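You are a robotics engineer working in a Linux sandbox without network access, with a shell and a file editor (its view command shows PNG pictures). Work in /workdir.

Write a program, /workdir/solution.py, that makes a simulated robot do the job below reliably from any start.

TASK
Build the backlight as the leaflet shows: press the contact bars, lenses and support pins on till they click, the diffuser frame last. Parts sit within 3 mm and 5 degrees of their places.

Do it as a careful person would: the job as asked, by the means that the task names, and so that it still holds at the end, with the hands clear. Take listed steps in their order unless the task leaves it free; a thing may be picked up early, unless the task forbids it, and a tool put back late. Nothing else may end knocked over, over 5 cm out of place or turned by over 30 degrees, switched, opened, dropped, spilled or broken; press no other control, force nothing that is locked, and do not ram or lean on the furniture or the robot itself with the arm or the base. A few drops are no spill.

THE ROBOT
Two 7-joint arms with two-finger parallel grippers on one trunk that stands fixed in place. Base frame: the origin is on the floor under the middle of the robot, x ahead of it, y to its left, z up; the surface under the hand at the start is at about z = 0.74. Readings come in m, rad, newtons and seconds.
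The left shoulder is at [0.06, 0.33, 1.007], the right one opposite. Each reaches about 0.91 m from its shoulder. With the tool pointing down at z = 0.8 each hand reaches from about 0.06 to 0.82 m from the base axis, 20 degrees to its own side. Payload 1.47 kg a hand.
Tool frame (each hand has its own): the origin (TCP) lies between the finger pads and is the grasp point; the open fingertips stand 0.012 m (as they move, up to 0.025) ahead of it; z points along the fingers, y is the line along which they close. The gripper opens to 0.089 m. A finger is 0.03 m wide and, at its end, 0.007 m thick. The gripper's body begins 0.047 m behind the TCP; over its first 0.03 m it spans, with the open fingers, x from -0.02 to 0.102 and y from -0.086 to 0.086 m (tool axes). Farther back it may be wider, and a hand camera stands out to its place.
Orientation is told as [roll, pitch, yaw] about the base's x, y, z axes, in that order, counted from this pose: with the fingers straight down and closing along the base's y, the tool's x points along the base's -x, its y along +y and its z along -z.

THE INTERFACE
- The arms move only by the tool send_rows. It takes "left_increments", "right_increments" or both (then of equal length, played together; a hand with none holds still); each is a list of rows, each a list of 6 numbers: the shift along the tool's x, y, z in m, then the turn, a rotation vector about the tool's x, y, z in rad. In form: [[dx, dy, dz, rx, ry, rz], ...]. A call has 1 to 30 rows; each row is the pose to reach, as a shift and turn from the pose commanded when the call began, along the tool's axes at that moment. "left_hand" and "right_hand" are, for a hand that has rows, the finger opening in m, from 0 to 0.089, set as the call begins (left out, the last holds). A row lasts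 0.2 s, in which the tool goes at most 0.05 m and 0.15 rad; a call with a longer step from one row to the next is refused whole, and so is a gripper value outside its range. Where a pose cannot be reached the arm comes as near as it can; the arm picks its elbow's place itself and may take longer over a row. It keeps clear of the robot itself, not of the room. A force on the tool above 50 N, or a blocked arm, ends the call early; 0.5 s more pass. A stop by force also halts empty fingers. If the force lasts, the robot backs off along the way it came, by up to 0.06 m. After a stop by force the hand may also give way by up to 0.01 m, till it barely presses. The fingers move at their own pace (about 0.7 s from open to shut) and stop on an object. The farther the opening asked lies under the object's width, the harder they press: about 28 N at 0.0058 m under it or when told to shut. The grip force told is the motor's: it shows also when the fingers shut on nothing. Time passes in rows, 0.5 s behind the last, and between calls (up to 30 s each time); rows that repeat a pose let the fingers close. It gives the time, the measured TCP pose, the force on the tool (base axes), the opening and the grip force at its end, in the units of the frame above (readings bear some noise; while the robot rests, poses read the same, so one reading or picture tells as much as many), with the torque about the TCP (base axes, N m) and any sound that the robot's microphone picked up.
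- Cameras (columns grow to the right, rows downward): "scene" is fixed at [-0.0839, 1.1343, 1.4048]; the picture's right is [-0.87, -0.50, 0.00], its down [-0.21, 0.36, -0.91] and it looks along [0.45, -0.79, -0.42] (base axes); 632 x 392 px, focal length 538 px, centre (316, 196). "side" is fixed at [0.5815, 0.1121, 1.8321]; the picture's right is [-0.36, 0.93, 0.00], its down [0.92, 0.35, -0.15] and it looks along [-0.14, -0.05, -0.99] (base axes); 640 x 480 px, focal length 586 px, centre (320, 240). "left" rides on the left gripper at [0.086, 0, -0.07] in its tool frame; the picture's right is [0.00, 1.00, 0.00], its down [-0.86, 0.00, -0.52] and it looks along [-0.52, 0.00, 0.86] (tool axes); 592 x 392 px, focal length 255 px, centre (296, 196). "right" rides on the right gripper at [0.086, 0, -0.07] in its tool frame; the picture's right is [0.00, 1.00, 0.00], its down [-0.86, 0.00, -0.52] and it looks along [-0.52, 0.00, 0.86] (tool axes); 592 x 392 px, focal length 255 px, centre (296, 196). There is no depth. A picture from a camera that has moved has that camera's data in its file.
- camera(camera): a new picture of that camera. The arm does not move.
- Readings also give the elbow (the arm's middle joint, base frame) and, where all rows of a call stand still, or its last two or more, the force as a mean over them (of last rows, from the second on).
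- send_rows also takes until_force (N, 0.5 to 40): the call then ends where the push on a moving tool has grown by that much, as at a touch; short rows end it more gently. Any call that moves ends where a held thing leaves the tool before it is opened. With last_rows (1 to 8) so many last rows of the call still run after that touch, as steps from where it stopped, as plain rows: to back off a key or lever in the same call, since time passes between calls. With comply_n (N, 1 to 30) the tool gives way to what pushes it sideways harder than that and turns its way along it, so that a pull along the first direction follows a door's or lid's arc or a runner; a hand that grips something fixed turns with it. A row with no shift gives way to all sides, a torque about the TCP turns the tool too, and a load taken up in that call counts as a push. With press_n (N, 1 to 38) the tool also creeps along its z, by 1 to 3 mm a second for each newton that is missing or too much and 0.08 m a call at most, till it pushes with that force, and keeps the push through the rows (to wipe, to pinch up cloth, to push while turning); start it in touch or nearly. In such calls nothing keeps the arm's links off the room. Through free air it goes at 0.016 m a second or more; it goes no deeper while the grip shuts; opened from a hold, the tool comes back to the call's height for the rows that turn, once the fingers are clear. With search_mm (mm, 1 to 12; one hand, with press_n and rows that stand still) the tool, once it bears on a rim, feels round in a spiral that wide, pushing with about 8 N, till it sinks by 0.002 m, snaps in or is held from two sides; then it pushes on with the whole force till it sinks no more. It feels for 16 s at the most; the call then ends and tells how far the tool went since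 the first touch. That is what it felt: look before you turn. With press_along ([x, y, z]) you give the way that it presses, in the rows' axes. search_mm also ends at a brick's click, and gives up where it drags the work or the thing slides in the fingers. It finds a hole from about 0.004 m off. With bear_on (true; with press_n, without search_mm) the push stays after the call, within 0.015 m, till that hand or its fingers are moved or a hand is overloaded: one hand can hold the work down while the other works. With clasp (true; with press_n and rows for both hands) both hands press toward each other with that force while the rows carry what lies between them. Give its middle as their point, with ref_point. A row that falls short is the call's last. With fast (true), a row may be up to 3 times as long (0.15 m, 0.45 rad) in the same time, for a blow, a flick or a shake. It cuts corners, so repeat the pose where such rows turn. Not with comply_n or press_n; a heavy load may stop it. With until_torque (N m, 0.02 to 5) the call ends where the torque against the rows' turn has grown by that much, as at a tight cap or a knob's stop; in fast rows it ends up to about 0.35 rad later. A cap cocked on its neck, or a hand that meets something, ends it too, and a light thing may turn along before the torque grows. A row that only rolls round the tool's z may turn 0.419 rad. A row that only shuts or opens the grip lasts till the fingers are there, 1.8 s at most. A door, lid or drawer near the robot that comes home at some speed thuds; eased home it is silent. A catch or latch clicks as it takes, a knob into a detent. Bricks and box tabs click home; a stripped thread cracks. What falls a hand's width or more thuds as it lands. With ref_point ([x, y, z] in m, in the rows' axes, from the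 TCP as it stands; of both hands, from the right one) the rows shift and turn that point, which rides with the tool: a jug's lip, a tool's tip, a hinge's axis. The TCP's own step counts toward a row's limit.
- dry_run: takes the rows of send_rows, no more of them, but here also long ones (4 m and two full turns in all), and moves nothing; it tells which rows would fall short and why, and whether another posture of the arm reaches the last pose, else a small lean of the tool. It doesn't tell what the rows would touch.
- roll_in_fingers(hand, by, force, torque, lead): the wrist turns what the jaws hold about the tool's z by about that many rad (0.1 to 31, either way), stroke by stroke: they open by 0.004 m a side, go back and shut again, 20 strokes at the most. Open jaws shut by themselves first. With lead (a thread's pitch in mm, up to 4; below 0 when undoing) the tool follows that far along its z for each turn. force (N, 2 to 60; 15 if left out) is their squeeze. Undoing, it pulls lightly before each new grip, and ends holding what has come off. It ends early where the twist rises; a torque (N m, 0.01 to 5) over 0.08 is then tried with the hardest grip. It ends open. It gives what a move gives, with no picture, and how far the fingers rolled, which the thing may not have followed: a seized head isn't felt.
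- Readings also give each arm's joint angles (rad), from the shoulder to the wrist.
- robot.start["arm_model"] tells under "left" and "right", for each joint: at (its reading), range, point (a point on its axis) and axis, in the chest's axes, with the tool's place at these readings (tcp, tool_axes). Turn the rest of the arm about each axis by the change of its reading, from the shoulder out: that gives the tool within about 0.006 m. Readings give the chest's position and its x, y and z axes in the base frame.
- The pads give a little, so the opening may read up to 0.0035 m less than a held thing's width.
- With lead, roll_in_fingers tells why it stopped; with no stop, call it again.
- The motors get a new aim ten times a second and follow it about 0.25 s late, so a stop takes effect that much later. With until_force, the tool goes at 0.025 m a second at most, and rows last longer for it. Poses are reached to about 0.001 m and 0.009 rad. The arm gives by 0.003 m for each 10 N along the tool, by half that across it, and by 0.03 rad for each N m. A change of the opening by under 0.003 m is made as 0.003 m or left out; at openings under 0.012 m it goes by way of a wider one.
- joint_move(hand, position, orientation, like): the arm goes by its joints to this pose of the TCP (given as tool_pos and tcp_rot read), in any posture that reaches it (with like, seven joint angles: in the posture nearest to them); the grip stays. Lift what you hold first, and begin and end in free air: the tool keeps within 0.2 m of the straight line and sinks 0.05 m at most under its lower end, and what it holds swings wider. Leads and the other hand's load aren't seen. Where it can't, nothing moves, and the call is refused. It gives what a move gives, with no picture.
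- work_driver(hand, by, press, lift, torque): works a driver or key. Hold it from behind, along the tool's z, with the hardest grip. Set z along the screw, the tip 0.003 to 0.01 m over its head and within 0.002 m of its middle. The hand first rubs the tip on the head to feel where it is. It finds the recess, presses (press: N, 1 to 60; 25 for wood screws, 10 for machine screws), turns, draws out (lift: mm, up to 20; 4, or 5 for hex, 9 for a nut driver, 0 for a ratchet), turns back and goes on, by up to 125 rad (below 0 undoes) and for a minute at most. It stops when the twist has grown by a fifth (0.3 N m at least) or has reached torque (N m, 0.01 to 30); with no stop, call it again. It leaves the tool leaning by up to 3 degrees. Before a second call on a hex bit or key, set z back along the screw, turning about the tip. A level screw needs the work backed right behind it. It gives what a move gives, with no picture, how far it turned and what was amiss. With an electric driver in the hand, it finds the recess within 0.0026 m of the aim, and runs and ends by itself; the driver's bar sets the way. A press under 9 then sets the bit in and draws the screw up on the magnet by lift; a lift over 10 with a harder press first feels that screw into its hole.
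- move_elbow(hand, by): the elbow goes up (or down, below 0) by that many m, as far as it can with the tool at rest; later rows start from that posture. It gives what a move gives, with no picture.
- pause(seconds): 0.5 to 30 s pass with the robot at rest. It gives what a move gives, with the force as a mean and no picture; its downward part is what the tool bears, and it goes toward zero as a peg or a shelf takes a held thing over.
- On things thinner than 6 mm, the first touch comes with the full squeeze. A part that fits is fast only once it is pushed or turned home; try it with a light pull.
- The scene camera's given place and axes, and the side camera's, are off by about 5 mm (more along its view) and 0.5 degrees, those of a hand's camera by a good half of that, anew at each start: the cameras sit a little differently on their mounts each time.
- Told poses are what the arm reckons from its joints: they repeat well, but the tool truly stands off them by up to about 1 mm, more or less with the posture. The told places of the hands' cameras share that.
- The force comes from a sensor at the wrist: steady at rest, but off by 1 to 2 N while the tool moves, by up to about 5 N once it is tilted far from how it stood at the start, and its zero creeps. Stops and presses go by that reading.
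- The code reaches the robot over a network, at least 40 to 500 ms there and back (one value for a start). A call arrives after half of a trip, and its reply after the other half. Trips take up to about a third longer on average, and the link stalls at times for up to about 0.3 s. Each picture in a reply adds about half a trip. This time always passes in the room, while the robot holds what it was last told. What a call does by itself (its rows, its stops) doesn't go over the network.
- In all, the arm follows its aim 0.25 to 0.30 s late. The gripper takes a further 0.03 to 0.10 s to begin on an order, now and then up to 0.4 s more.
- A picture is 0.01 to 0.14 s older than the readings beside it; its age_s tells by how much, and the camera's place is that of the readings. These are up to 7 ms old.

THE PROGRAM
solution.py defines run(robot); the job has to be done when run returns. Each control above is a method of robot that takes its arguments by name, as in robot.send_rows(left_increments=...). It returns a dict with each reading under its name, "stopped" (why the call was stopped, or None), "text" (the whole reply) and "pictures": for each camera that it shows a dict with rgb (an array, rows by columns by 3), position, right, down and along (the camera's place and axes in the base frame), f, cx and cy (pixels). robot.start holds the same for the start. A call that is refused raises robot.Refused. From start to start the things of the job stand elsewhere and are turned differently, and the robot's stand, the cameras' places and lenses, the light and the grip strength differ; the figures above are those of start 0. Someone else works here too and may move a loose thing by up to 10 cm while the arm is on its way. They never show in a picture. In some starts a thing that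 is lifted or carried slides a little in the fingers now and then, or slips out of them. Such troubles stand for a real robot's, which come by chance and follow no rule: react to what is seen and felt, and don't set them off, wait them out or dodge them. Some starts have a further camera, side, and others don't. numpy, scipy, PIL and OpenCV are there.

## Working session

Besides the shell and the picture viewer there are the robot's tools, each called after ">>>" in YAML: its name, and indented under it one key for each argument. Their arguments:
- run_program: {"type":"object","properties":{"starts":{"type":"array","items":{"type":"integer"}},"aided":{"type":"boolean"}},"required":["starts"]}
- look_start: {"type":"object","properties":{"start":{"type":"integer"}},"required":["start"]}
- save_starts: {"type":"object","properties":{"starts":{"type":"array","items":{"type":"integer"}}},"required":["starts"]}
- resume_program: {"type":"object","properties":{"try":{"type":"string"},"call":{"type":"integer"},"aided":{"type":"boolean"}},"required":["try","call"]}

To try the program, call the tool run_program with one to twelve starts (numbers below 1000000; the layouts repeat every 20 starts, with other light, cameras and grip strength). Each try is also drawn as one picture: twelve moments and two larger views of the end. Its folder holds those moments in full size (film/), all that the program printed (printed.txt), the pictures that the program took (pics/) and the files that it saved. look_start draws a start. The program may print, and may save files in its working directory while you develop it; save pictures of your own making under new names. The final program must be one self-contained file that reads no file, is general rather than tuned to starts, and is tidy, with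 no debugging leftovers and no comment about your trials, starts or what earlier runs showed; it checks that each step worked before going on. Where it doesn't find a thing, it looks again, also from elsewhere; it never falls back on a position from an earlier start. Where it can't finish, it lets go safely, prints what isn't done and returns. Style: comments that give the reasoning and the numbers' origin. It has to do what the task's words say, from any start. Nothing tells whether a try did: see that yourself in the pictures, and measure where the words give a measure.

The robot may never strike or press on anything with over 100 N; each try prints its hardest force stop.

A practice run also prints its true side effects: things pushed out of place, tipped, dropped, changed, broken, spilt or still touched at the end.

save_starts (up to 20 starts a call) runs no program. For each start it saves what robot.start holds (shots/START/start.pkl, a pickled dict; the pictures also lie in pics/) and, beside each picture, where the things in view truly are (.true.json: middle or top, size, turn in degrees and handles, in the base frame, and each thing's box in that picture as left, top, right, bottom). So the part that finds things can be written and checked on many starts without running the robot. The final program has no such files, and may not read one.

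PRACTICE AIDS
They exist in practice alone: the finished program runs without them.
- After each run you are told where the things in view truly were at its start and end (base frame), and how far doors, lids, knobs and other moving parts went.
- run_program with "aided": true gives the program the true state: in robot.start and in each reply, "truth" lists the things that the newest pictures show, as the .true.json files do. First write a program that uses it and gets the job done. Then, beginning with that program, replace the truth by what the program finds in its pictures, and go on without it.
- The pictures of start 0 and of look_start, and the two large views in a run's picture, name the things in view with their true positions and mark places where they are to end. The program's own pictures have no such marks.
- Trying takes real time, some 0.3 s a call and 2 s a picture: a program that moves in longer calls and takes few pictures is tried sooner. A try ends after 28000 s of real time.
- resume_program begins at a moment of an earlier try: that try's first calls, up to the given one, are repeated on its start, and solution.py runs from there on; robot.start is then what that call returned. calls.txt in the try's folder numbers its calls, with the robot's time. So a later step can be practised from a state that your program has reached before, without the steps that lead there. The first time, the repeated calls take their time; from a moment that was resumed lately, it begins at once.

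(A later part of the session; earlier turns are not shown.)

```bash
cd /workdir; cat parts/50_arm*
```

```text
# ---------------------------------------------------------------- the arms

FINGERS_DOWN = np.diag([-1.0, 1.0, -1.0])
WIDE_OPEN = 0.088
# The hand camera in the tool frame, as the robot's description gives it.
CAMERA = pose((0.086, 0, -0.07), turn([0, -0.543, 0]) @ turn([0, 0, np.pi / 2]))


class Setback(Exception):
    """A step didn't work; the job looks again and goes on from what it then finds."""


class Refusal(Setback):
    """The robot has refused a call; nothing has moved."""


def attitude(yaw, lean=0.0):
    """Tool axes: fingers down, turned by yaw, leaning about the line along which they close
    (a lean above 0 raises the camera's side)."""
    return turn(yaw * UP) @ turn([0, lean, 0]) @ FINGERS_DOWN


class Linkage:
    """The joints of one arm, from the model that the robot gives."""

    def __init__(self, model, chest):
        self.chest, self.told = chest, np.array(model["at"])
        self.points, self.axes = np.array(model["point"]), unit(model["axis"])
        self.tool = pose(model["tcp"], np.transpose(model["tool_axes"]))
        self.low, self.high = np.transpose(model["range"])

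    def place(self, angles):
        """The tool's pose and each joint's point and axis, in the base frame."""
        frame, points, axes = self.chest, [], []
        for point, axis, change in zip(self.points, self.axes, angles - self.told):
            points.append(carry(frame, point))
            axes.append(frame[:3, :3] @ axis)
            spin = turn(change * axis)
            frame = frame @ pose(point - spin @ point, spin)
        return frame @ self.tool, np.array(points), np.array(axes)

    def solve(self, angles, goal, free=np.ones(7)):
        """The angles at which the tool is at the goal, by the least motion of the free joints;
        None if it doesn't get there."""
        for _ in range(30):
            tool, points, axes = self.place(angles)
            miss = twist_between(tool, goal)
            if np.linalg.norm(miss) < 0.001:
                return angles
            slopes = np.hstack([np.cross(axes, tool[:3, 3] - points), axes]).T * free
            step = slopes.T @ np.linalg.solve(slopes @ slopes.T + 2e-5 * np.eye(6), miss)
            angles = angles + step * min(1, 0.4 / np.abs(step).max())
        return None

    def allows(self, angles, obstacles=None):
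        """Whether the joints are 0.1 rad off their stops, and the links (65 mm in radius) off
        the obstacles."""
        if angles is None or np.any(angles < self.low + 0.1) or np.any(angles > self.high - 0.1):
            return False
        return obstacles is None or obstacles.gaps(self.place(angles)[1][2:]).min() > 0.065

    def trace(self, angles, rows, obstacles):
        """The angles after the rows, which the robot follows by the least motion too. None if
        that isn't allowed, or if the joints whirl, as they do where two axes line up."""
        for row in rows:
            before, angles = angles, self.solve(angles, row)
            if not self.allows(angles, obstacles) or np.abs(angles - before).max() > 0.45:
                return None
        return angles


class Arm:
    """One arm with its gripper and camera. `readings` is shared and always the newest."""

    def __init__(self, robot, readings, name):
        self.robot, self.readings, self.name = robot, readings, name
        self.side = 1 if name == "left" else -1
        chest = pose(readings["chest position"], np.transpose(readings["chest axes"]))
        self.linkage = Linkage(readings["arm_model"][name], chest)
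        self.shoulder = carry(chest, self.linkage.points[0])
        self.rest = pose((0.33, self.side * 0.44, 0.98), attitude(self.side * np.pi / 2))
        self.aim = self.tool  # rows count from the commanded pose, which no reading tells
        picture = readings["pictures"][name]
        axes = turn(rotation_vector(np.column_stack([picture["right"], picture["down"], picture["along"]])))
        self.mount = inverse(self.tool) @ pose(picture["position"], axes)  # the camera in the tool frame
        self.held = None  # the thing in the fingers, in the tool frame
        self.width = 0  # the opening with which they first held it
        self.origin = None  # the tool's pose when they did
        self.clicked = False  # whether a click has been heard since it was last set to False

    @property
    def tool(self):
        axes = Rotation.from_euler("xyz", self.readings[self.name + "_tcp_rot"]).as_matrix()
        return pose(self.readings[self.name + "_tool_pos"], axes @ FINGERS_DOWN)

    @property
    def angles(self):
        return np.array(self.readings[self.name + "_joint angles"])

    @property
    def opening(self):
        return self.readings[self.name + "_grip_width"]

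    @property
    def force(self):
        return np.array(self.readings[self.name + "_force"])

    @property
    def load(self):
        """The held thing in the base frame."""
        return Thing(self.held.shape, self.tool @ self.held.frame)

    def call(self, control, **arguments):
        """Uses one of the robot's controls and notes what it replies."""
        try:
            reply = getattr(self.robot, control)(**arguments)
        except self.robot.Refused as refusal:
            raise Refusal(f"{control} was refused: {refusal}") from None
        self.readings.update(reply)
        self.clicked |= re.search(r"heard:.*(snap|click)", reply["text"]) is not None
        return reply

    def look(self):
        picture = self.call("camera", camera=self.name)["pictures"][self.name]
        return View(picture, self.tool, self.mount, self.opening)

    # What the arm can reach

    def wrist(self, frame):
        """The wrist, 0.247 m behind the TCP in the arm's model, as seen from the shoulder."""
        return frame[:3, 3] - 0.247 * frame[:3, 2] - self.shoulder

    def stretch(self, frame):
        """Distance from the shoulder to the sixth joint, which is offset from the tool's axis by
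        0.076 m. It is 0.649 m with the arm straight, and about 0.16 m with it folded."""
        wrist = self.wrist(frame)
        along = wrist @ frame[:3, 2]
        return np.hypot(along, np.linalg.norm(wrist - along * frame[:3, 2]) - 0.076)

    def wind(self, frame):
        """About how far the last joint is from its lower stop, 0 to 2 pi."""
        level = turn(swing(frame[:3, 2], -UP)) @ frame[:3, :3]
        return self.side * (heading(-level[:, 0]) - heading(self.wrist(frame))) % (2 * np.pi)

    def strain(self, frame):
        """Cost of a pose that is near the arm's limits; infinite beyond them."""
        stretch, wind = self.stretch(frame), self.wind(frame)
        # An arm that points more than about 65 degrees to the other side meets the trunk.
        across = -self.side * heading(self.wrist(frame))
        if not (0.18 < stretch < 0.641 and 0.3 < wind < 2 * np.pi - 0.3 and across < 1.1):
            return np.inf
        return (max(0, stretch - 0.615) * 120 + max(0, 0.24 - stretch) * 40 + max(0, abs(wind - np.pi) - 2.3) * 4
                + max(0, across - 0.9) * 15)

    def postures(self, goal, obstacles=None):
        """Angles for a pose whose fingers point roughly down: first with the elbow straight up
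        (the third joint at 0), then with it a little to either side."""
        for roll in (0, -0.5, 0.5, -1, 1):
            guess = [-self.side * heading(self.wrist(goal)) - roll, -0.2, roll, 1.9, 0, 1.3, self.wind(goal) - np.pi]
            angles = self.linkage.solve(np.array(guess), goal, free=np.arange(7) != 2)
            if self.linkage.allows(angles, obstacles):
                yield angles

    def pulled_in(self, frame, stretch=0.63):
        """The pose, drawn toward the shoulder if it is too far out."""
        inward = -unit(self.wrist(frame) * [1, 1, 0])
        for _ in range(3):
            frame = shifted(frame, max(0, self.stretch(frame) - stretch) * inward)
        return frame

    def raised(self, frame, height):
        """The pose, lifted to that height if it is lower. The arm's reach is less up there."""
        return self.pulled_in(shifted(frame, max(0, height - frame[2, 3]) * UP), max(0.635, self.stretch(frame)))

    def between(self, start, end, step=0.04):
        """Rows from one pose to another. The yaw goes the way round that keeps the last joint
        off its stops, which may be the longer way."""
        def stance(frame):
            yaw = heading(self.wrist(frame)) + self.side * self.wind(frame)
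            return np.r_[frame[:3, 3], yaw, rotation_vector(attitude(yaw).T @ frame[:3, :3])]

        a, b = stance(start), stance(end)
        if np.linalg.norm(twist_between(start, end)[3:]) < 0.3:
            b[3] = a[3] + (b[3] - a[3] + np.pi) % (2 * np.pi) - np.pi
        # A row may turn 0.15 rad.
        count = int(max(np.linalg.norm((b - a)[:3]) / step, np.linalg.norm((b - a)[3:]) / 0.13)) + 1
        return [pose(s[:3], attitude(s[3]) @ turn(s[4:])) for s in np.linspace(a, b, count + 1)[1:]]

    def route(self, start, end, obstacles, opening, held, places=()):
        """Rows that carry a part up, across by way of these places, and down. It stays as low as
        leaves 12 mm of room (the frame, which may sag, 20 mm), so that it can't fall far. The arm
        lags by a row and a half, so corners are repeated. None if there is no such way."""
        hand, room = hand_boxes(opening), 0.02 if held.shape is FRAME else 0.012
        for rise in (0, 0.005, 0.01, 0.015, 0.02, 0.03, 0.05, 0.08, 0.12):
            height = max(start[2, 3], end[2, 3]) + rise
            corners = [start, self.raised(start, height)]
            for place in places:
                aside = (place - carry(end, held.middle)) * [1, 1, 0]
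                corners.append(self.pulled_in(self.raised(shifted(end, aside), height), 0.635))
            corners += [self.raised(end, height), end]
            across = [frame for a, b in zip(corners[1:], corners[2:-1]) for frame in [a] + self.between(a, b, 0.02)]
            if all(obstacles.room(frame, hand, room) >= room
                   and obstacles.room(frame @ held.frame, held.shape.boxes, room) >= room for frame in across):
                return [row for a, b in zip(corners, corners[1:]) if np.abs(twist_between(a, b)).max() > 2 * MM
                        for row in self.between(a, b) + [b]] or [end]
        return None

    def flight(self, goal, posture, obstacles, ground):
        """A way for the empty hand to a pose and posture: rows up, a move by the joints (its
        end and the angles there), rows down. Such a move may sink by 5 cm, and the board's
        walls are 4 cm high, so it is made 11 cm or more over the ground. None if there is none."""
        for height in (0.11, 0.16, 0.22):
            first, last = (self.raised(frame, ground + height) for frame in (self.aim, goal))
            up = self.between(self.aim, first) if distance(self.aim, first) > MM else []
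            start = self.linkage.trace(self.angles, up, None) if up else self.angles
            end = self.linkage.trace(posture, self.between(goal, last), obstacles)
            if start is not None and end is not None and all(
                    obstacles.room(tool, hand_boxes(WIDE_OPEN), 0.02) >= 0.02 and obstacles.gaps(points[2:]).min() > 0.05
                    for tool, points, _ in map(self.linkage.place, np.linspace(start, end, 16)[1:])):
                return up, (last, end), self.between(last, goal, step=0.03) + [goal]
        return None

    def rows(self, poses):
        return [twist_between(np.eye(4), inverse(self.aim) @ frame).tolist() for frame in poses]

    def reaches(self, poses):
        """Whether the robot's dry run, which also knows its body and other arm, reaches the poses."""
        picked = np.unique(np.linspace(0, len(poses) - 1, 30).round().astype(int))
        reply = self.call("dry_run", **{self.name + "_increments": self.rows([poses[k] for k in picked])})
        return "fall short" not in reply["text"]

    # Moving

    def send(self, poses, opening=None, **options):
        """One call of send_rows."""
        options[self.name + "_increments"] = self.rows(poses)
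        if opening is not None:
            options[self.name + "_hand"] = float(np.clip(opening, 0, WIDE_OPEN))
        reply = self.call("send_rows", **options)
        miss = twist_between(poses[-1], self.tool)
        arrived = np.linalg.norm(miss[:3]) < 4 * MM and np.linalg.norm(miss[3:]) < 0.035
        self.aim = poses[-1] if arrived and not reply["stopped"] else self.tool
        return reply

    def follow(self, poses, opening=None):
        """Moves through free air."""
        # 20 rows turn less than half a turn, beyond which a rotation vector is ambiguous.
        for part in np.array_split(np.array(poses), -(-len(poses) // 20)):
            # The arm lags, so the last pose is given twice.
            reply = self.send([*part, part[-1]], opening)
            if reply["stopped"]:
                raise Setback(f"the {self.name} arm was {reply['stopped']}")
            if distance(self.tool, part[-1]) > 0.01 or angle_between(self.tool[:3, 0], part[-1][:3, 0]) > 0.1:
                raise Setback(f"the {self.name} arm fell short")

    def move(self, goal, opening=None, step=0.03):
        self.follow(self.between(self.aim, goal, step), opening)

    def rise(self, height):
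        self.move(self.pulled_in(shifted(self.aim, height * UP), 0.644), step=0.02)

    def grip(self, opening):
        """The fingers need 0.7 s for their whole way, and may begin 0.4 s late."""
        return self.send([self.aim] * 4, opening)

    def align(self, goal, point=(0, 0, 0), tolerance=0.45 * MM):
        """Brings a point of the tool frame to where it is at the goal pose. The arm ends up to
        1 mm and half a degree off its aim, but its readings tell by how much."""
        self.move(goal)
        for _ in range(4):
            miss = twist_between(self.tool @ pose(point), goal @ pose(point))
            if np.linalg.norm(miss[:2]) < tolerance and np.linalg.norm(miss[3:]) < 0.006:
                return
            miss[3:] *= np.abs(miss[3:]) > 0.004
            # The arm moves in steps of about 1 mm, so a full correction would overshoot.
            self.send([twisted(self.aim @ pose(point), 0.65 * miss) @ inverse(pose(point))])

    def lower(self, way, beyond, force=3.0, down=-UP):
        """Goes down till something is felt, and tells whether it was. The touch is expected
        after `way`, and felt for that far `beyond`. The force reading may jump as the arm sets
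        off, so an early stop counts only if it comes again at a slow pace."""
        expected = self.aim[:3, 3] + way * down
        while self.sink((expected - self.aim[:3, 3]) @ down, beyond, force, down):
            if (expected - self.aim[:3, 3]) @ down < 5 * MM or self.sink(0, 3 * MM, force, down):
                return True
        return False

    def sink(self, way, beyond, force, down):
        """From 4 mm before the end of `way` on it goes at 5 mm a second, since a stop takes
        0.25 s and the arm is stiff (3 N a mm)."""
        start, quick = self.aim, max(way - 4 * MM, 0)
        drops = np.linspace(0, quick, int(quick / (4 * MM)) + 2)[1:] if quick else []
        drops = np.r_[drops, np.linspace(quick, way + beyond, int(max(way + beyond - quick, 0) / MM) + 2)[1:]]
        for part in np.array_split(drops, -(-len(drops) // 30)):
            if self.send([shifted(start, drop * down) for drop in part], until_force=force)["stopped"]:
                # The commanded pose now lies on the rows' line, as far along as the tool got.
                self.aim = shifted(start, (self.tool - start)[:3, 3] @ down * down)
                return True
        return False

    def press(self, force, search=None):
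        """Presses straight down, feeling round for the seat if asked to. Tells whether it
        clicked, and leaves no push behind that would drag the board at the next move."""
        options = {"press_n": force, "press_along": (-UP @ self.aim[:3, :3]).tolist()}
        options.update({"search_mm": search} if search else {"comply_n": 2})
        reply = self.send([self.aim] * 10, **options)
        if not reply["stopped"]:
            self.aim = self.tool
            self.send([self.aim] * 6, press_n=1, press_along=options["press_along"], comply_n=2)
        self.aim = self.tool
        return self.clicked

    def swing_to(self, goal, posture):
        """Goes through free air by the joints. Rows would let the elbow drift outward."""
        angles = Rotation.from_matrix(goal[:3, :3] @ FINGERS_DOWN).as_euler("xyz")
        try:
            reply = self.call("joint_move", hand=self.name, position=goal[:3, 3].tolist(),
                              orientation=angles.tolist(), like=posture.tolist())
        except Refusal:
            return False
        self.aim = goal if distance(goal, self.tool) < 4 * MM and not reply["stopped"] else self.tool
        if reply["stopped"]:
            raise Setback(f"the {self.name} arm was stopped: {reply['stopped']}")
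        return True
```

```bash
cd /workdir; cat parts/60_plans*
```

```text
# ---------------------------------------------------------------- planning

# Height over a grip from which the hand looks once more and comes straight down.
HOVER = 0.04
# Let go at up to this tilt, a part drops onto its underside: its centre of mass is well inside
# the rim, which it passes at 54 degrees for a pin and 65 for a lens.
RIGHTS_ITSELF = {PIN: np.radians(35), LENS: np.radians(55)}

# A part is dragged with one finger; this far open, the other one is outside the pan's wall.
DRAG_OPENING = 0.03


def cheapest(options, *stages):
    """Best-first search. Options are pairs of a cost and a plan; each stage turns a plan into
    such pairs of an added cost and a fuller plan. Yields the finished plans, cheapest first."""
    order, heap = itertools.count(), []

    def push(base, depth, pairs):
        for cost, plan in pairs:
            if cost < np.inf:
                heapq.heappush(heap, (base + cost, next(order), depth, plan))

    push(0, 0, options)
    while heap:
        cost, _, depth, plan = heapq.heappop(heap)
        if depth == len(stages):
            yield plan
        else:
            push(cost, depth + 1, stages[depth](plan))


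def extended(plan, **more):
    return SimpleNamespace(**{**vars(plan), **more})


def crowding(obstacles, tool, opening):
    """Cost of how near the hand comes to things. The fingertips are meant to be 1 mm over the
    floor, so they are tested 3 mm higher, where only what stands beside them is nearer than 4."""
    hand = hand_boxes(opening)
    fingers = obstacles.room(shifted(tool, 3 * MM * UP), hand[FINGERS], 4 * MM) / MM
    body = obstacles.room(tool, hand[BODY], 12 * MM) / MM if fingers > 1 else 0
    return (4 - fingers) ** 2 + 0.3 * (12 - body) if body > 2.5 else np.inf


def in_view(tool, opening, points, obstacles):
    """Which points a hand camera would show with the tool at this pose."""
    camera = tool @ CAMERA
    local = carry(inverse(camera), points)
    # The picture reaches 1.16 and 0.77 to the sides of the camera's axis; its rim doesn't count.
    shown = (np.abs(local[:, :2]) < local[:, 2:] * [1.05, 0.68]).all(1)
    for cover in (Boxes([(tool, hand_boxes(opening, grow=3)[IN_SIGHT])]), obstacles):
        if shown.any():
            shown[shown] = ~cover.hide(camera[:3, 3], points[shown])
    return shown


class Planner:
    """Chooses where to look from, how to grip a part and where to let it go."""

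    def __init__(self, scene, arms):
        self.scene, self.arms = scene, arms

    def obstacles(self, but=None):
        return Boxes(self.scene.solids(but) + [(self.scene.pan.frame, ROOM)])

    def effort(self, arm, tool):
        """Cost of getting there: a second or so for each unit."""
        change = 2 * (distance(arm.aim, arm.rest) < 0.01)
        return arm.strain(tool) + change + 2 * distance(arm.aim, tool) + 0.3 * abs(arm.wind(tool) - arm.wind(arm.aim))

    def yaws(self, count):
        return heading(self.scene.pan.frame[:3, 0]) + np.arange(count) * 2 * np.pi / count

    # Where to look from

    def vantages(self, arms, target, reach, earlier=(), but=None, side=None):
        """Poses that show `target` from about `reach` away, if possible along a line 40 degrees
        off those of the earlier views, and so that faces with the normal +-`side` show."""
        obstacles = self.obstacles(but)
        probes = target + np.vstack([spokes(6) * 0.011 + 4 * MM * UP])

        def options():
            for arm, yaw, lean, far in itertools.product(arms, self.yaws(16), (0, 0.28, 0.55), (1, 1.25, 1.6)):
                camera = pose(axes=attitude(yaw, lean)) @ CAMERA
                tool = pose(target - far * reach * camera[:3, 2] - camera[:3, 3], attitude(yaw, lean))
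                tool = arm.pulled_in(tool, 0.615)
                line = target - carry(tool, CAMERA[:3, 3])
                alike = sum(max(0, 0.7 - angle_between(line, target - view.eye)) for view in earlier)
                flat = max(0, angle_between(line, -UP) - 0.6)
                edge_on = 0 if side is None else max(0, 0.45 - abs(unit(line) @ side))
                cost = (self.effort(arm, tool) + 6 * (np.linalg.norm(line) / reach - 1) + 2 * lean
                        + 12 * (alike + flat + 2 * edge_on))
                yield cost, SimpleNamespace(arm=arm, tool=tool)

        def clear(plan):
            if obstacles.room(plan.tool, hand_boxes(WIDE_OPEN), 0.02) >= 0.02:
                shown = in_view(plan.tool, WIDE_OPEN, probes, obstacles).mean()
                yield (10 * (1 - shown) if shown >= 0.5 else np.inf), plan

        return cheapest(options(), clear)

    def lookouts(self, spots, worth, earlier):
        """Poses that show the most worth of the given spots from near enough."""
        obstacles = self.obstacles()
        cover = Boxes(self.scene.fixed())
        places = grid(np.arange(-260, 221, 60), np.arange(-450, 481, 70), [0])

        def options():
            for x, y, _ in places:
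                eye = self.scene.at(x, y, 235)
                near = np.linalg.norm(spots - eye, axis=1) < SIGHT
                if worth[near].sum() < 1 or any(np.linalg.norm(eye - other) < 0.03 for other in earlier):
                    continue
                for arm, yaw in itertools.product(self.arms, self.yaws(8)):
                    tool = pose(eye - attitude(yaw) @ CAMERA[:3, 3], attitude(yaw))
                    # The gain is first taken to be all that is near, and corrected when it matters.
                    yield (self.effort(arm, tool) - 8 * np.log(worth[near].sum()),
                           SimpleNamespace(arm=arm, tool=tool, near=near))

        def gain(plan):
            if obstacles.room(plan.tool, hand_boxes(WIDE_OPEN), 0.02) >= 0.02:
                shown = worth[plan.near][in_view(plan.tool, WIDE_OPEN, spots[plan.near], cover)].sum()
                yield (8 * np.log(worth[plan.near].sum() / shown) if shown >= 1 else np.inf), plan

        return cheapest(options(), gain)

    # How to grip

    def holds(self, part):
        """Ways to have a part between the pads: the heading of the closing line, the part's width
        along it, the line along which the pads bear, how low the fingertips come, and whether
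        the hold is firm enough to do more than move the part aside."""
        shape = part.shape

        def hold(cost, across, width, line, tips, firm=True):
            low = max(part.bottom + tips, self.scene.floor(line[:1])[0] + (0 if shape is STRIP else MM))
            return SimpleNamespace(cost=cost, across=across, width=width, line=line, low=low, firm=firm)

        line = carry(part.frame, np.outer(np.linspace(*shape.wall, 15), UP))
        if not shape.round:
            across, width, tips = np.cross(part.frame[:3, 1], UP), shape.width, shape.tips
            if part.tilt > UPRIGHT:
                # A bar that is to be rolled over is taken by its top 6.5 mm.
                height = 2 * (part.middle[2] - part.bottom)
                line = part.middle + np.outer(np.linspace(-0.5, 0.5, 15) * height, UP)
                width, tips = np.ptp(carry(part.frame, shape.corners) @ across), height - 6.5 * MM
            # The frame is taken by the bezel of a long side. A bar is pressed home by its middle.
            ends = (52, -52, 80, -80) if shape is STRIP else ()
            for x, y in itertools.product((70.2, -70.2) if shape is FRAME else (0,), (0, 24, -24) + ends):
                place = line + part.frame[:3, :3] @ [x, y, 0] * MM
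                yield hold(abs(y) / 4, heading(across), width, place, tips, firm=shape is not BAR or y == 0)
        elif abs(part.axis[2]) > np.cos(UPRIGHT):
            for yaw in self.yaws(24)[:12]:
                yield hold(0, yaw, shape.width, line, shape.tips)
        else:
            yield hold(0, heading(part.axis) + np.pi / 2, shape.width, line, shape.tips)
            # By a wall it has to be taken as it comes, at two points that friction can hold.
            corners = carry(part.frame, shape.corners)
            for yaw in self.yaws(24)[:12]:
                closing = turn(yaw * UP)[:, 0]
                reach = corners @ closing
                a, b = corners[reach < reach.min() + 0.3 * MM].mean(0), corners[reach > reach.max() - 0.3 * MM].mean(0)
                askew = angle_between(b - a, closing)
                if askew < 0.55:
                    yield hold(4 + 6 * askew, yaw, np.ptp(reach), np.array([a, b]), 0, firm=False)

    def grips(self, way):
        """Grips for a hold. The part may be up to 13.5 mm off the middle of the pads, to get by a
        wall or to tip it over the fingers' edge, and the hand may lean, which reaches farther."""
        shape, middle, tip = way.part.shape, way.line.mean(0), fingertip(way.width)
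        offsets = (0, 4, -4, 7.5, -7.5, 11, -11, 13.5, -13.5) if shape.round else (0,)
        for side, offset, lean in itertools.product(SIDES, offsets, (0, 6, -6, 12, -12, 20, -20)):
            axes = attitude(way.across + side * np.pi / 2, np.radians(lean))
            # The lower corner of the fingertips comes to the height `low`.
            depth = tip + (middle[2] - way.low - axes[2, 0] * offset * MM - abs(axes[2, 0]) * 15 * MM) / axes[2, 2]
            tool = pose(middle - axes @ [offset * MM, 0, depth], axes)
            # The pads end 1.7 mm before the fingertips; their sides' last 2.5 mm don't count.
            x, _, z = carry(inverse(tool), way.line).T / MM
            inside = np.minimum(12.5 - np.abs(x), tip / MM - 1.7 - z)
            bearing = (1.2 + inside.min() if len(inside) == 2 else
                       np.mean(inside > 0) * np.linalg.norm(way.line[-1] - way.line[0]) / MM)
            if bearing >= 1.2 or (shape is STRIP and not lean):
                cost = abs(lean) / 5 + 0.12 * abs(offset) + 3 * max(0, 2.5 - bearing)
                yield cost, extended(way, grip=tool, lean=np.radians(lean), style=(way.cost, offset, lean))

    def nips(self, way):
        """The fingers are 30 mm wide, and the gap between the pan's wall and a strip 25 mm. Leaning,
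        they get one corner into such a gap, and can just lift a part out with it."""
        top = way.line[:, 2].min() if len(way.line) == 2 else way.line[:, 2].max()
        for side, lean, aside, deep in itertools.product(SIDES, (12, 20, 26, 32, 45, 55, 62, -12, -20, -26),
                                                         (-3, -1, 1, 3), (1.7, 2.7, 4)):
            axes = attitude(way.across + side * np.pi / 2, np.radians(lean))
            corner = np.r_[way.line.mean(0)[:2], top - deep * MM] + aside * MM * np.cross(axes[:, 1], UP)
            tool = pose(corner - axes @ [-np.sign(lean) * 15 * MM, 0, fingertip(way.width)], axes)
            x, _, z = carry(inverse(tool), way.line).T / MM
            inside = np.minimum(15 - np.abs(x), fingertip(way.width) / MM - z)
            bearing = inside.min() if len(inside) == 2 else inside.max()
            if bearing > 0.9:
                yield (abs(lean) / 20 + 6 * max(0, 3 - bearing),
                       extended(way, grip=tool, lean=np.radians(lean), firm=False, style=(way.cost, aside, deep, lean)))

    # Where to let go

    def free_spots(self, obstacles):
        """Four places on the board with room round them, near the rails if possible: both
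        arms reach there."""
        spots = grid([-160, -125], np.arange(-300, 301, 30), [0])
        room = obstacles.gaps(np.array([self.scene.at(x, y, 8) for x, y, _ in spots]))
        crowded = [sum(np.linalg.norm((thing.middle - self.scene.at(x, y))[:2]) < 0.05 for thing in self.scene.loose)
                   for x, y, _ in spots]
        near_rail = np.abs(np.abs(spots[:, 1]) - RAIL_Y) < 35
        order = np.argsort(np.abs(spots[:, 1]) + 1000 * (np.array(crowded) + near_rail + (room < 7 * MM)))
        return [self.scene.at(*spots[k]) for k in order[:4]]

    @staticmethod
    def over(plan, axes, spot):
        """The pose with these axes at which the held part touches the floor at `spot`."""
        part = Thing(plan.part.shape, pose(axes=axes) @ plan.hold)
        return pose(spot - np.r_[part.middle[:2], part.bottom], axes)

    def seatings(self, plan, seat):
        for yaw in self.yaws(24 if seat.shape.round else 2) - self.yaws(1):
            target = self.scene.placed(seat).frame @ pose(axes=turn(yaw * UP))
            yield 0, target @ inverse(plan.hold)

    def standings(self, plan, spots):
        """The hand leans till the part is so near upright that it drops onto its underside.
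        It can lean 60 degrees with the camera up, and 30 with it down."""
        for lean in np.radians([-30, -15, 0, 15, 30, 45, 60]):
            tilt = angle_between(attitude(0, lean) @ plan.hold[:3, 2], UP)
            if tilt < RIGHTS_ITSELF[plan.part.shape]:
                for spot, yaw in itertools.product(spots, self.yaws(12)):
                    yield 4 * tilt + abs(lean), self.over(plan, attitude(yaw, lean), spot)

    def proppings(self, plan):
        """A lens on its back can't be turned far enough in one grip. It is turned by 65 degrees
        and leant against a rail, dome first, its middle 6 mm from it; a push then tips it over."""
        for rail, side, x in itertools.product(SIDES, SIDES, (-155, -130)):
            axes = attitude(self.yaws(1)[0] + side * np.pi / 2, np.radians(65))
            yield (rail == side), self.over(plan, axes, self.scene.at(x, rail * RAIL_Y + side * (3 + 6)))

    def rollings(self, plan, spots):
        """A bar tips from its side onto its underside when rolled by 35 degrees, and from its back
        onto its side at 55. It is let go beyond that, as low as the hand's lower side allows."""
        hand = np.vstack([corners_of(one) for one in hand_boxes(plan.width + 7 * MM)])
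        angle = np.radians(63 if plan.part.upper @ plan.part.axis < -0.5 else 47)
        for spot, yaw, side in itertools.product(spots, self.yaws(8), SIDES):
            level = attitude(yaw, plan.lean)
            axes = turn(side * angle * level @ plan.hold[:3, 1]) @ level
            if axes[2] @ plan.hold[:3, 2] > level[2] @ plan.hold[:3, 2]:
                tool = self.over(plan, axes, spot)
                yield 0, shifted(tool, max(0, spot[2] + 3 * MM - carry(tool, hand)[:, 2].min()) * UP)

    def relays(self, plan, spots):
        """The part is put down as it lies, where either arm can take it in any way. One that
        lies on its side is turned so that the next grip finds the wrist well off its stops."""
        for spot, yaw in itertools.product(spots, self.yaws(12)):
            tool = self.over(plan, attitude(yaw, plan.lean), spot)
            axis, cost = tool[:3, :3] @ plan.hold[:3, 2], 0
            if plan.part.shape.round and abs(axis[2]) < np.cos(UPRIGHT):
                cost = abs(plan.arm.wind(pose(tool[:3, 3], attitude(heading(-axis)))) - 2.5)
            yield cost, tool

    def releases(self, seat, obstacles):
        """The stages of the search that give a grip its release."""
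        spots = self.free_spots(obstacles)

        def purposes(plan):
            part = plan.part
            upright = part.tilt < UPRIGHT if part.shape.round else part.upper @ part.axis > 0.5
            if upright and plan.firm:
                yield 0, extended(plan, purpose="seat", poses=self.seatings(plan, seat))
            elif part.shape.round and plan.firm:
                yield 0, extended(plan, purpose="stand", poses=self.standings(plan, spots))
                if part.shape is LENS and part.tilt > np.pi - UPRIGHT:
                    yield 0, extended(plan, purpose="prop", poses=self.proppings(plan))
            elif part.shape is BAR and not upright:
                yield 0, extended(plan, purpose="roll", poses=self.rollings(plan, spots))
            if part.shape not in (STRIP, FRAME):
                yield 14, extended(plan, purpose="relay", poses=self.relays(plan, spots))

        def poses(plan):
            for cost, tool in plan.poses:
                cost += plan.arm.strain(tool) + 0.1 * abs(plan.arm.wind(tool) - plan.arm.wind(plan.grip))
                yield cost, extended(plan, release=tool)

        def room(plan):
            cost = crowding(obstacles, plan.release, plan.width + 6 * MM)
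            if plan.purpose in ("relay", "roll") and cost < np.inf:
                lifted = shifted(plan.release @ plan.hold, 6 * MM * UP)
                cost += 0 if obstacles.room(lifted, plan.part.shape.boxes, 5 * MM) >= 5 * MM else np.inf
            yield cost, plan

        return purposes, poses, room

    def ways(self, part, seat):
        """Lists of places that a part may pass on the way to its seat, the safest first. What falls
        into the pan is hard to get out, so a stretch over it counts fivefold. A strip crosses with
        one end over the rim, where it would stay within reach."""
        start, end = carry(inverse(self.scene.pan.frame), part.middle)[:2] / MM, seat.frame[:2, 3] / MM

        def risk(way):
            corners = np.array([start, *way, end])
            over = (np.abs(np.linspace(corners[:-1], corners[1:], 30)) < [75, 125]).all(2).mean(0)
            return np.linalg.norm(np.diff(corners, axis=0), axis=1) @ (1 + 4 * over)

        if part.shape is FRAME or abs(start[0]) < 45 > abs(start[1]) - 75:
            ways = [[]]
        elif part.shape is STRIP:
            ways = sorted(([(start[0], side * 70), (end[0], side * 70)] for side in SIDES), key=risk) + [[]]
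        else:
            # Beside the pan it keeps 16 mm off the wall, and it comes in well between the bars.
            x, y = 86 + part.shape.corners[:, 1].max() / MM, np.clip(end[1], -36, 36)
            ways = [[(side * x, np.clip(start[1], -145, 145)), (side * x, y)] for side in SIDES]
            ways = sorted(ways + [[]], key=risk)
        return [[self.scene.at(*place) for place in way] for way in ways]

    def haven(self, part, obstacles):
        """Where a part is dragged to if no grip gets at it. In the pan the fingers have most room
        level with an LED, and the way there from the pan's end is round the corner."""
        x, y, _ = carry(inverse(self.scene.pan.frame), part.middle) / MM
        if self.scene.in_pan(part.middle):
            if abs(y) > 93 and abs(x) < 50:
                return self.scene.at(np.sign(x) * 55, y)
            return self.scene.at(np.sign(x) * 55 * (abs(x) > 40), np.clip(round(y / LED_PITCH), -1, 1) * LED_PITCH)
        foot = part.spine() * [1, 1, 0] + part.bottom * UP
        shifts = [0.02 * turn(yaw * UP)[:, 0] for yaw in self.yaws(8)]
        return part.middle + max(shifts, key=lambda shift: (
            np.ptp(self.scene.floor(np.vstack([foot, foot + 1.4 * shift]))) < MM,
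            min(obstacles.gaps(foot + shift + 0.02 * UP).min(), obstacles.gaps(foot + shift / 2 + 0.005 * UP).min() * 9)))

    def drags(self, part):
        """Poses at which one fingertip of the hand, open by DRAG_OPENING, bears on top of a part,
        with room for both fingers all the way to its haven."""
        obstacles = self.obstacles(but=part)
        shift = (self.haven(part, obstacles) - part.middle) * [1, 1, 0]
        corners = carry(part.frame, part.shape.corners)
        top = corners[corners[:, 2] > corners[:, 2].max() - MM].mean(0) + LED_HEIGHT * MM * UP * (part.shape is STRIP)

        def options():
            for arm, yaw, side, x, y in itertools.product(self.arms, self.yaws(24), SIDES, (0, 6, -6, 12, -12), (0, 2, -2)):
                axes = attitude(yaw)
                spot = np.array([x * MM, side * (DRAG_OPENING / 2 + (3.5 + y) * MM), fingertip(DRAG_OPENING)])
                tool = pose(top - axes @ spot, axes)
                # The part lags behind, and stays longest under a finger that goes along its width.
                cost = 30 * abs(unit(shift) @ axes[:, 1]) * part.shape.round + x * (unit(shift) @ axes[:, 0]) / -3 + abs(y)
                yield (cost + abs(x) / 3 + self.effort(arm, tool) + arm.strain(shifted(tool, shift)),
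                       SimpleNamespace(arm=arm, tool=shifted(tool, HOVER * UP), touch=tool, shift=shift))

        def room(plan):
            yield max(crowding(obstacles, shifted(plan.touch, k * shift), DRAG_OPENING) for k in np.linspace(0, 1, 5)), plan

        return cheapest(options(), room)

    def transfers(self, part, seat):
        """Plans that take the part to its seat, or a step nearer to it; the best first. A long part
        that rests tilted is planned for as if it lay level, and the grips are tilted with it."""
        obstacles, tried = self.obstacles(but=part), Counter()
        tilt = pivot(part.middle, np.zeros(3) if part.shape.round else swing(UP, part.upper))

        def options():
            for way in self.holds(Thing(part.shape, inverse(tilt) @ part.frame)):
                yield way.cost, self.grips(extended(way, part=part))
                if part.shape.round:
                    yield way.cost + 25, self.nips(extended(way, part=part))

        def hands(plan):
            tool = tilt @ plan.grip
            # The fingers come straight down, or as nearly so as keeps the part between them.
            down = unit(tool[2, 1] * tool[:3, 1] - UP)
            # They must be able to shut on it, too.
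            if obstacles.room(tool, hand_boxes(plan.width)[FINGERS], 0) > -0.5 * MM:
                for arm in self.arms:
                    cost = arm.strain(tool) + arm.strain(shifted(tool, -HOVER * down)) / 10
                    yield (cost + (distance(arm.aim, arm.rest) < 0.01),
                           extended(plan, arm=arm, grip=tool, down=down, hold=inverse(tool) @ part.frame))

        def room(plan):
            above = shifted(plan.grip, -HOVER * plan.down)
            for slack, cost in ((9 * MM, 0), (5 * MM, 3)):
                cost += crowding(obstacles, plan.grip, plan.width + slack)
                if cost < np.inf and part.shape.round:
                    cost += 2 * (not in_view(above, WIDE_OPEN, part.middle[None] + 5 * MM * UP, obstacles)[0])
                yield cost, extended(plan, opening=plan.width + slack)

        def fresh(plan):
            # Grips that differ only in yaw have the same releases, so a few of them will do.
            tried[plan.arm, plan.style] += 1
            yield (0 if tried[plan.arm, plan.style] <= 4 else np.inf), plan

        return cheapest(options(), iter, hands, room, fresh, *self.releases(seat, obstacles))
```

```bash
cd /workdir; sed -n 1,270p parts/70_job*
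```

```text
# ---------------------------------------------------------------- the job

# Height over its seat at which a held part is measured; the posts are 13 mm high.
SEAT_HOVER = 0.02
# Height over its seat at which a part that is off its place rests on a post, LED, stud or rim.
PERCH = {STRIP: 9.5 * MM, BAR: 7.5 * MM, LENS: 2.5 * MM, PIN: 5.5 * MM, FRAME: 7 * MM}
# A strip or the frame finds its posts or rim from about 1.3 mm off. If it doesn't, it is tried
# this far (mm, in the pan's frame) from where the picture puts it.
NUDGES = [(0, 0), (0, 0)] + [(step * x, step * y) for step in (1.6, 3.2) for x, y in
                             ((0, 1), (0, -1), (1, 0), (-1, 0), (1, 1), (-1, -1), (1, -1), (-1, 1))][:12]


class Job:
    def __init__(self, robot):
        readings = dict(robot.start)
        self.arms = [Arm(robot, readings, name) for name in ("right", "left")]
        self.scene = Scene()
        self.planner = Planner(self.scene, self.arms)
        self.lookouts = deque(maxlen=15)  # where the camera last stood in the search
        self.misses = deque(maxlen=8)  # grips that didn't get their part
        self.clicked = []  # the seats whose part was heard to click
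        self.done = []  # the seats whose part is known to be home
        self.pan_lost = False  # whether the pan has to be looked for again

    # Getting about

    def fly(self, arm, goal, opening, postures=None):
        """Takes the empty hand to a pose, while the other one waits out of the way. False if
        it can't get there."""
        obstacles = self.planner.obstacles()
        for posture in postures or arm.postures(goal, obstacles):
            way = arm.flight(goal, posture, obstacles, self.scene.pan.frame[2, 3])
            if way is None:
                continue
            up, across, down = way
            for other in self.arms:
                if other is not arm and goal is not arm.rest:
                    self.park(other)
            if up:
                arm.follow(up)
            if arm.swing_to(*across):
                arm.follow(down, opening)
                return True
        return False

    def park(self, arm):
        if distance(arm.aim, arm.rest) > 0.01 and not self.fly(arm, arm.rest, WIDE_OPEN):
            arm.rise(0.1)
            self.fly(arm, arm.rest, WIDE_OPEN)

    def bring(self, arm, goal, places=()):
        """Takes the held part to a pose."""
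        rows = arm.route(arm.aim, goal, self.planner.obstacles(), arm.width, arm.held, places)
        if rows is None:
            raise Setback("there is no free way")
        arm.follow(rows)

    def visit(self, plans, opening=WIDE_OPEN):
        """Goes to the pose of the first plan whose arm gets there, and gives that plan."""
        return next((plan for plan in itertools.islice(plans, 25) if self.fly(plan.arm, plan.tool, opening)), None)

    # Looking

    def get_ready(self):
        """Finds the pan and the leaflet and calibrates both hand cameras."""
        scene = self.scene
        for arm in self.arms[::-1]:
            arm.swing_to(arm.rest, next(arm.postures(arm.rest)))
        first, overview = self.survey()
        scene.find_leaflet([overview])
        views = self.calibrate(first)
        overview.camera = overview.tool @ first.mount
        scene.find_leaflet(views + [overview])
        for arm in self.arms:
            if arm is not first:
                views += self.calibrate(arm)
        scene.begin_search()
        for view in views:
            scene.take_in(view)

    def survey(self):
        """Looks for the pan from 0.38 m over the table, where a picture takes in the whole bench."""
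        for y, arm in itertools.product((0.1, 0.25), self.arms):
            goal = pose((0.34, arm.side * y, 1.06), attitude(arm.side * 0.4))
            if arm.swing_to(goal, next(arm.postures(goal))):
                arm.follow([goal, goal])
                view = arm.look()
                centre_on_fingers([view])
                if self.scene.find_pan(view):
                    return arm, view
                arm.swing_to(arm.rest, next(arm.postures(arm.rest)))
        raise GiveUp("the pan isn't to be seen")

    def calibrate(self, arm):
        """Views from all round tell the camera's error from the pan's place."""
        scene, views = self.scene, []
        while len(views) < 4 and self.visit(self.planner.vantages([arm], scene.at(-60, 0, 25), 0.22, views)):
            views.append(arm.look())
        centre_on_fingers(views)
        settle(scene.pan, views, 0.01, freedom(3, 3, 3, yaw=1), heights=np.arange(-10, 11, 2) * MM)
        for view in views:
            scene.find_long(view, STRIP)
        targets = [scene.pan] + [thing for thing in scene.loose if thing.shape is STRIP]
        fit([(thing, freedom(3, 3, 3, yaw=1)) for thing in targets], views, [scene.pan.solid],
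            mount_freedom=freedom(2, 2, 2, 0.4, 0.4, 0.4), reaches=(5, 4, 3, 2, 2))
        if len(views) < 2 or support(scene.pan, views) < FOUND:
            raise GiveUp(f"the {arm.name} camera can't be calibrated")
        arm.mount = inverse(views[0].tool) @ views[0].camera
        return views

    def look_over(self, around=None):
        """Looks at the most promising part of the bench that hasn't been seen yet."""
        spots, worth = self.scene.unseen(around)
        plan = self.visit(self.planner.lookouts(spots, worth, self.lookouts))
        if plan:
            view = plan.arm.look()
            self.lookouts.append(view.eye)
            self.scene.take_in(view)
        return plan is not None

    def views_of(self, thing, side=None):
        """Close pictures of a thing from two sides, each taken when it is asked for."""
        reach, views = 0.15 if thing.shape.round else 0.28 if thing.shape is FRAME else 0.19, []
        target = thing.middle + (0 if thing.shape.round else 8 * MM) * UP
        for _ in range(2):
            plan = self.visit(self.planner.vantages(self.arms, target, reach, views, thing, side))
            if plan:
                views.append(plan.arm.look())
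                yield views[-1]

    def inspect(self, thing):
        """Looks closely at a thing that was sighted. Gives what is really there, or None."""
        scene = self.scene
        # The copper tells which way a bar on its side is turned.
        tumbled = thing.shape is BAR and (scene.astray or thing.fresh)
        views = list(self.views_of(thing, np.cross(thing.frame[:3, 1], UP) if tumbled else None))
        scene.forget(thing)
        found = scene.confirm(thing, views) if views else None
        for view in views:
            scene.take_in(view)
        scene.sift(views)
        if found is None and thing.score > FOUND + 0.1:
            scene.doubt(thing.middle)
        return found

    def find(self, shape):
        """A loose part of this shape, freshly inspected."""
        scene = self.scene
        # Strips come in front of the pan, lenses and pins to its right, the rest to its left.
        usual = scene.at(-140, 0) if shape is STRIP else scene.at(0, -250) if shape.round else scene.at(-60, 280)
        for _ in range(3):
            hunches = 0
            for _ in range(50):
                sighted = scene.candidates(shape)
                if not sighted:
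                    if self.look_over(usual):
                        continue
                    sighted, hunches = scene.leads(shape), hunches + 1
                    if not sighted or hunches > 10:
                        break
                part = self.inspect(sighted[0])
                if part and part.shape is shape:
                    return part
            scene.begin_search()
            scene.astray = True
        return None

    # Handling

    def choose(self, part, seat):
        """The best plan for a part whose whole way the joints can go. The hand is then over it."""
        obstacles, refusals = self.planner.obstacles(but=part), Counter()
        plans = (plan for plan in self.planner.transfers(part, seat) if refusals[plan.arm] < 8 and not any(
            distance(plan.grip, grip) < 6 * MM and plan.grip[:3, 0] @ grip[:3, 0] > 0.98 for grip in self.misses))
        for plan in itertools.islice(plans, 600):
            arm, above, end = plan.arm, shifted(plan.grip, -HOVER * plan.down), shifted(plan.release, SEAT_HOVER * UP)
            postures = list(arm.postures(above, obstacles))
            ways = self.planner.ways(part, seat) if plan.purpose == "seat" else [[]]
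            for way in ways if postures else ():
                onward = arm.route(above, end, obstacles, plan.width, Thing(part.shape, plan.hold), way)
                rows = [plan.grip, above, *(onward or ()), plan.release]
                fitting = [angles for angles in postures if onward and arm.linkage.trace(angles, rows, obstacles) is not None]
                if fitting:
                    if self.fly(arm, above, plan.opening, fitting) and arm.reaches([plan.grip] * 3 + rows + [plan.release]):
                        return extended(plan, way=way)
                    refusals[arm] += 1
        return None

    def drag(self, part):
        """Presses on a part with 4 N and slides it along: the fingers hold it better than the floor does."""
        plan = self.visit(self.planner.drags(part), DRAG_OPENING)
        if plan:
            arm = plan.arm
            arm.align(shifted(plan.touch, 0.02 * UP))
            if arm.lower(0.02, 3 * MM, force=2) and abs(arm.tool[2, 3] - plan.touch[2, 3]) < 4 * MM:
                rows = arm.between(arm.aim, shifted(arm.aim, plan.shift), step=5 * MM)
                arm.send(rows + rows[-1:] * 2, press_n=4)
                part.frame = shifted(part.frame, (arm.tool - plan.touch)[:3, 3] * [1, 1, 0])
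                arm.aim, part.fresh, part.trouble = arm.tool, True, 0
            arm.rise(HOVER)

    def pick(self, plan):
        arm, part, scene = plan.arm, plan.part, self.scene
        # It may have been moved while the arm was on its way.
        if not scene.refit(part, arm.look()):
            scene.forget(part)
            scene.doubt(part.middle)
            raise Setback(f"the {part.shape.name} is no longer where it was")
        grip = part.frame @ inverse(plan.hold)
        grip[2, 3] = plan.grip[2, 3]
        arm.align(shifted(grip, -0.025 * plan.down))
        # Heights from the arm's joints are off by up to 1.5 mm, so a floor that is near is felt for.
        edges = np.array(SIDES) * (plan.opening / 2 + np.array([[0], [7 * MM]]))
        tips = carry(grip, grid(np.linspace(-15, 15, 7) * MM, edges.ravel(), [fingertip(plan.opening)]))
        spare = (tips[:, 2] - Boxes(scene.solids(but=None if part.shape is FRAME else part)).tops(tips)).min()
        feel = spare < 2.6 * MM
        touched = arm.lower(0.025 + spare * feel, 3 * MM * feel, down=plan.down)
        error = arm.tool[2, 3] - (grip[2, 3] - spare * feel) if touched else 0
        if error > 2.8 * MM:
            arm.rise(HOVER)
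            self.misses.append(grip)
            raise Setback(f"the fingers met something {error / MM:.0f} mm too soon")
        if feel and (spare > 0.3 * MM or not touched):
            arm.move(shifted(arm.aim, (spare + (0 if touched else 3 * MM)) * UP))
        arm.grip(0)
        scene.forget(part)
        if not plan.width - (2.5 if plan.firm else 4) * MM < arm.opening < plan.width + 1.5 * MM:
            closed = arm.opening
            arm.grip(plan.opening)
            arm.rise(HOVER)
            self.misses.append(grip)
            scene.remember(Thing(part.shape, part.frame))
            raise Setback(f"the fingers closed to {closed / MM:.1f} mm on the {part.shape.name}")
        # Closing has centred the part between the pads and squared it to them.
        moved = inverse(arm.tool) @ shifted(grip, error * feel * UP) @ plan.hold
        arm.held = Thing(part.shape, shifted(plan.hold, (moved[:3, 3] - plan.hold[:3, 3]) * [1, 0, 1]))
        arm.width, arm.origin = arm.opening, arm.aim
        arm.rise(HOVER)

    def check_hold(self, arm):
        if arm.opening < arm.width - 3 * MM:
            raise Setback(f"the {arm.held.shape.name} has slipped out")

    def let_go(self, arm):
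        """Opens and backs out along the fingers."""
        part = arm.load
        arm.grip(arm.width + 7 * MM)
        arm.held = None
        arm.move(shifted(arm.aim, 0.012 * UP - 0.022 * arm.aim[:3, 2]), step=0.012)
        return part

    def set_down(self, plan):
        """Puts the held part on the board: to stand it up, turn it over or take it anew."""
        arm = plan.arm
        self.bring(arm, shifted(plan.release, SEAT_HOVER * UP))
        self.check_hold(arm)
        arm.align(shifted(plan.release @ plan.hold @ inverse(arm.held.frame), 0.012 * UP), arm.held.middle)
        arm.lower(0.012, 0 if plan.purpose == "roll" else 5 * MM, force=2)
        part = self.let_go(arm)
        if plan.purpose == "prop":
            part.frame = shifted(part.frame, self.tip_over(arm, part))
        part.fresh = True
        self.scene.remember(part)

    def tip_over(self, arm, lens):
        """The shut fingers pass over the rail and push the top of the leaning lens, 17 mm high,
        on over its rim. Gives how far that moves it."""
        toward = unit(lens.axis * [1, 1, 0])
```

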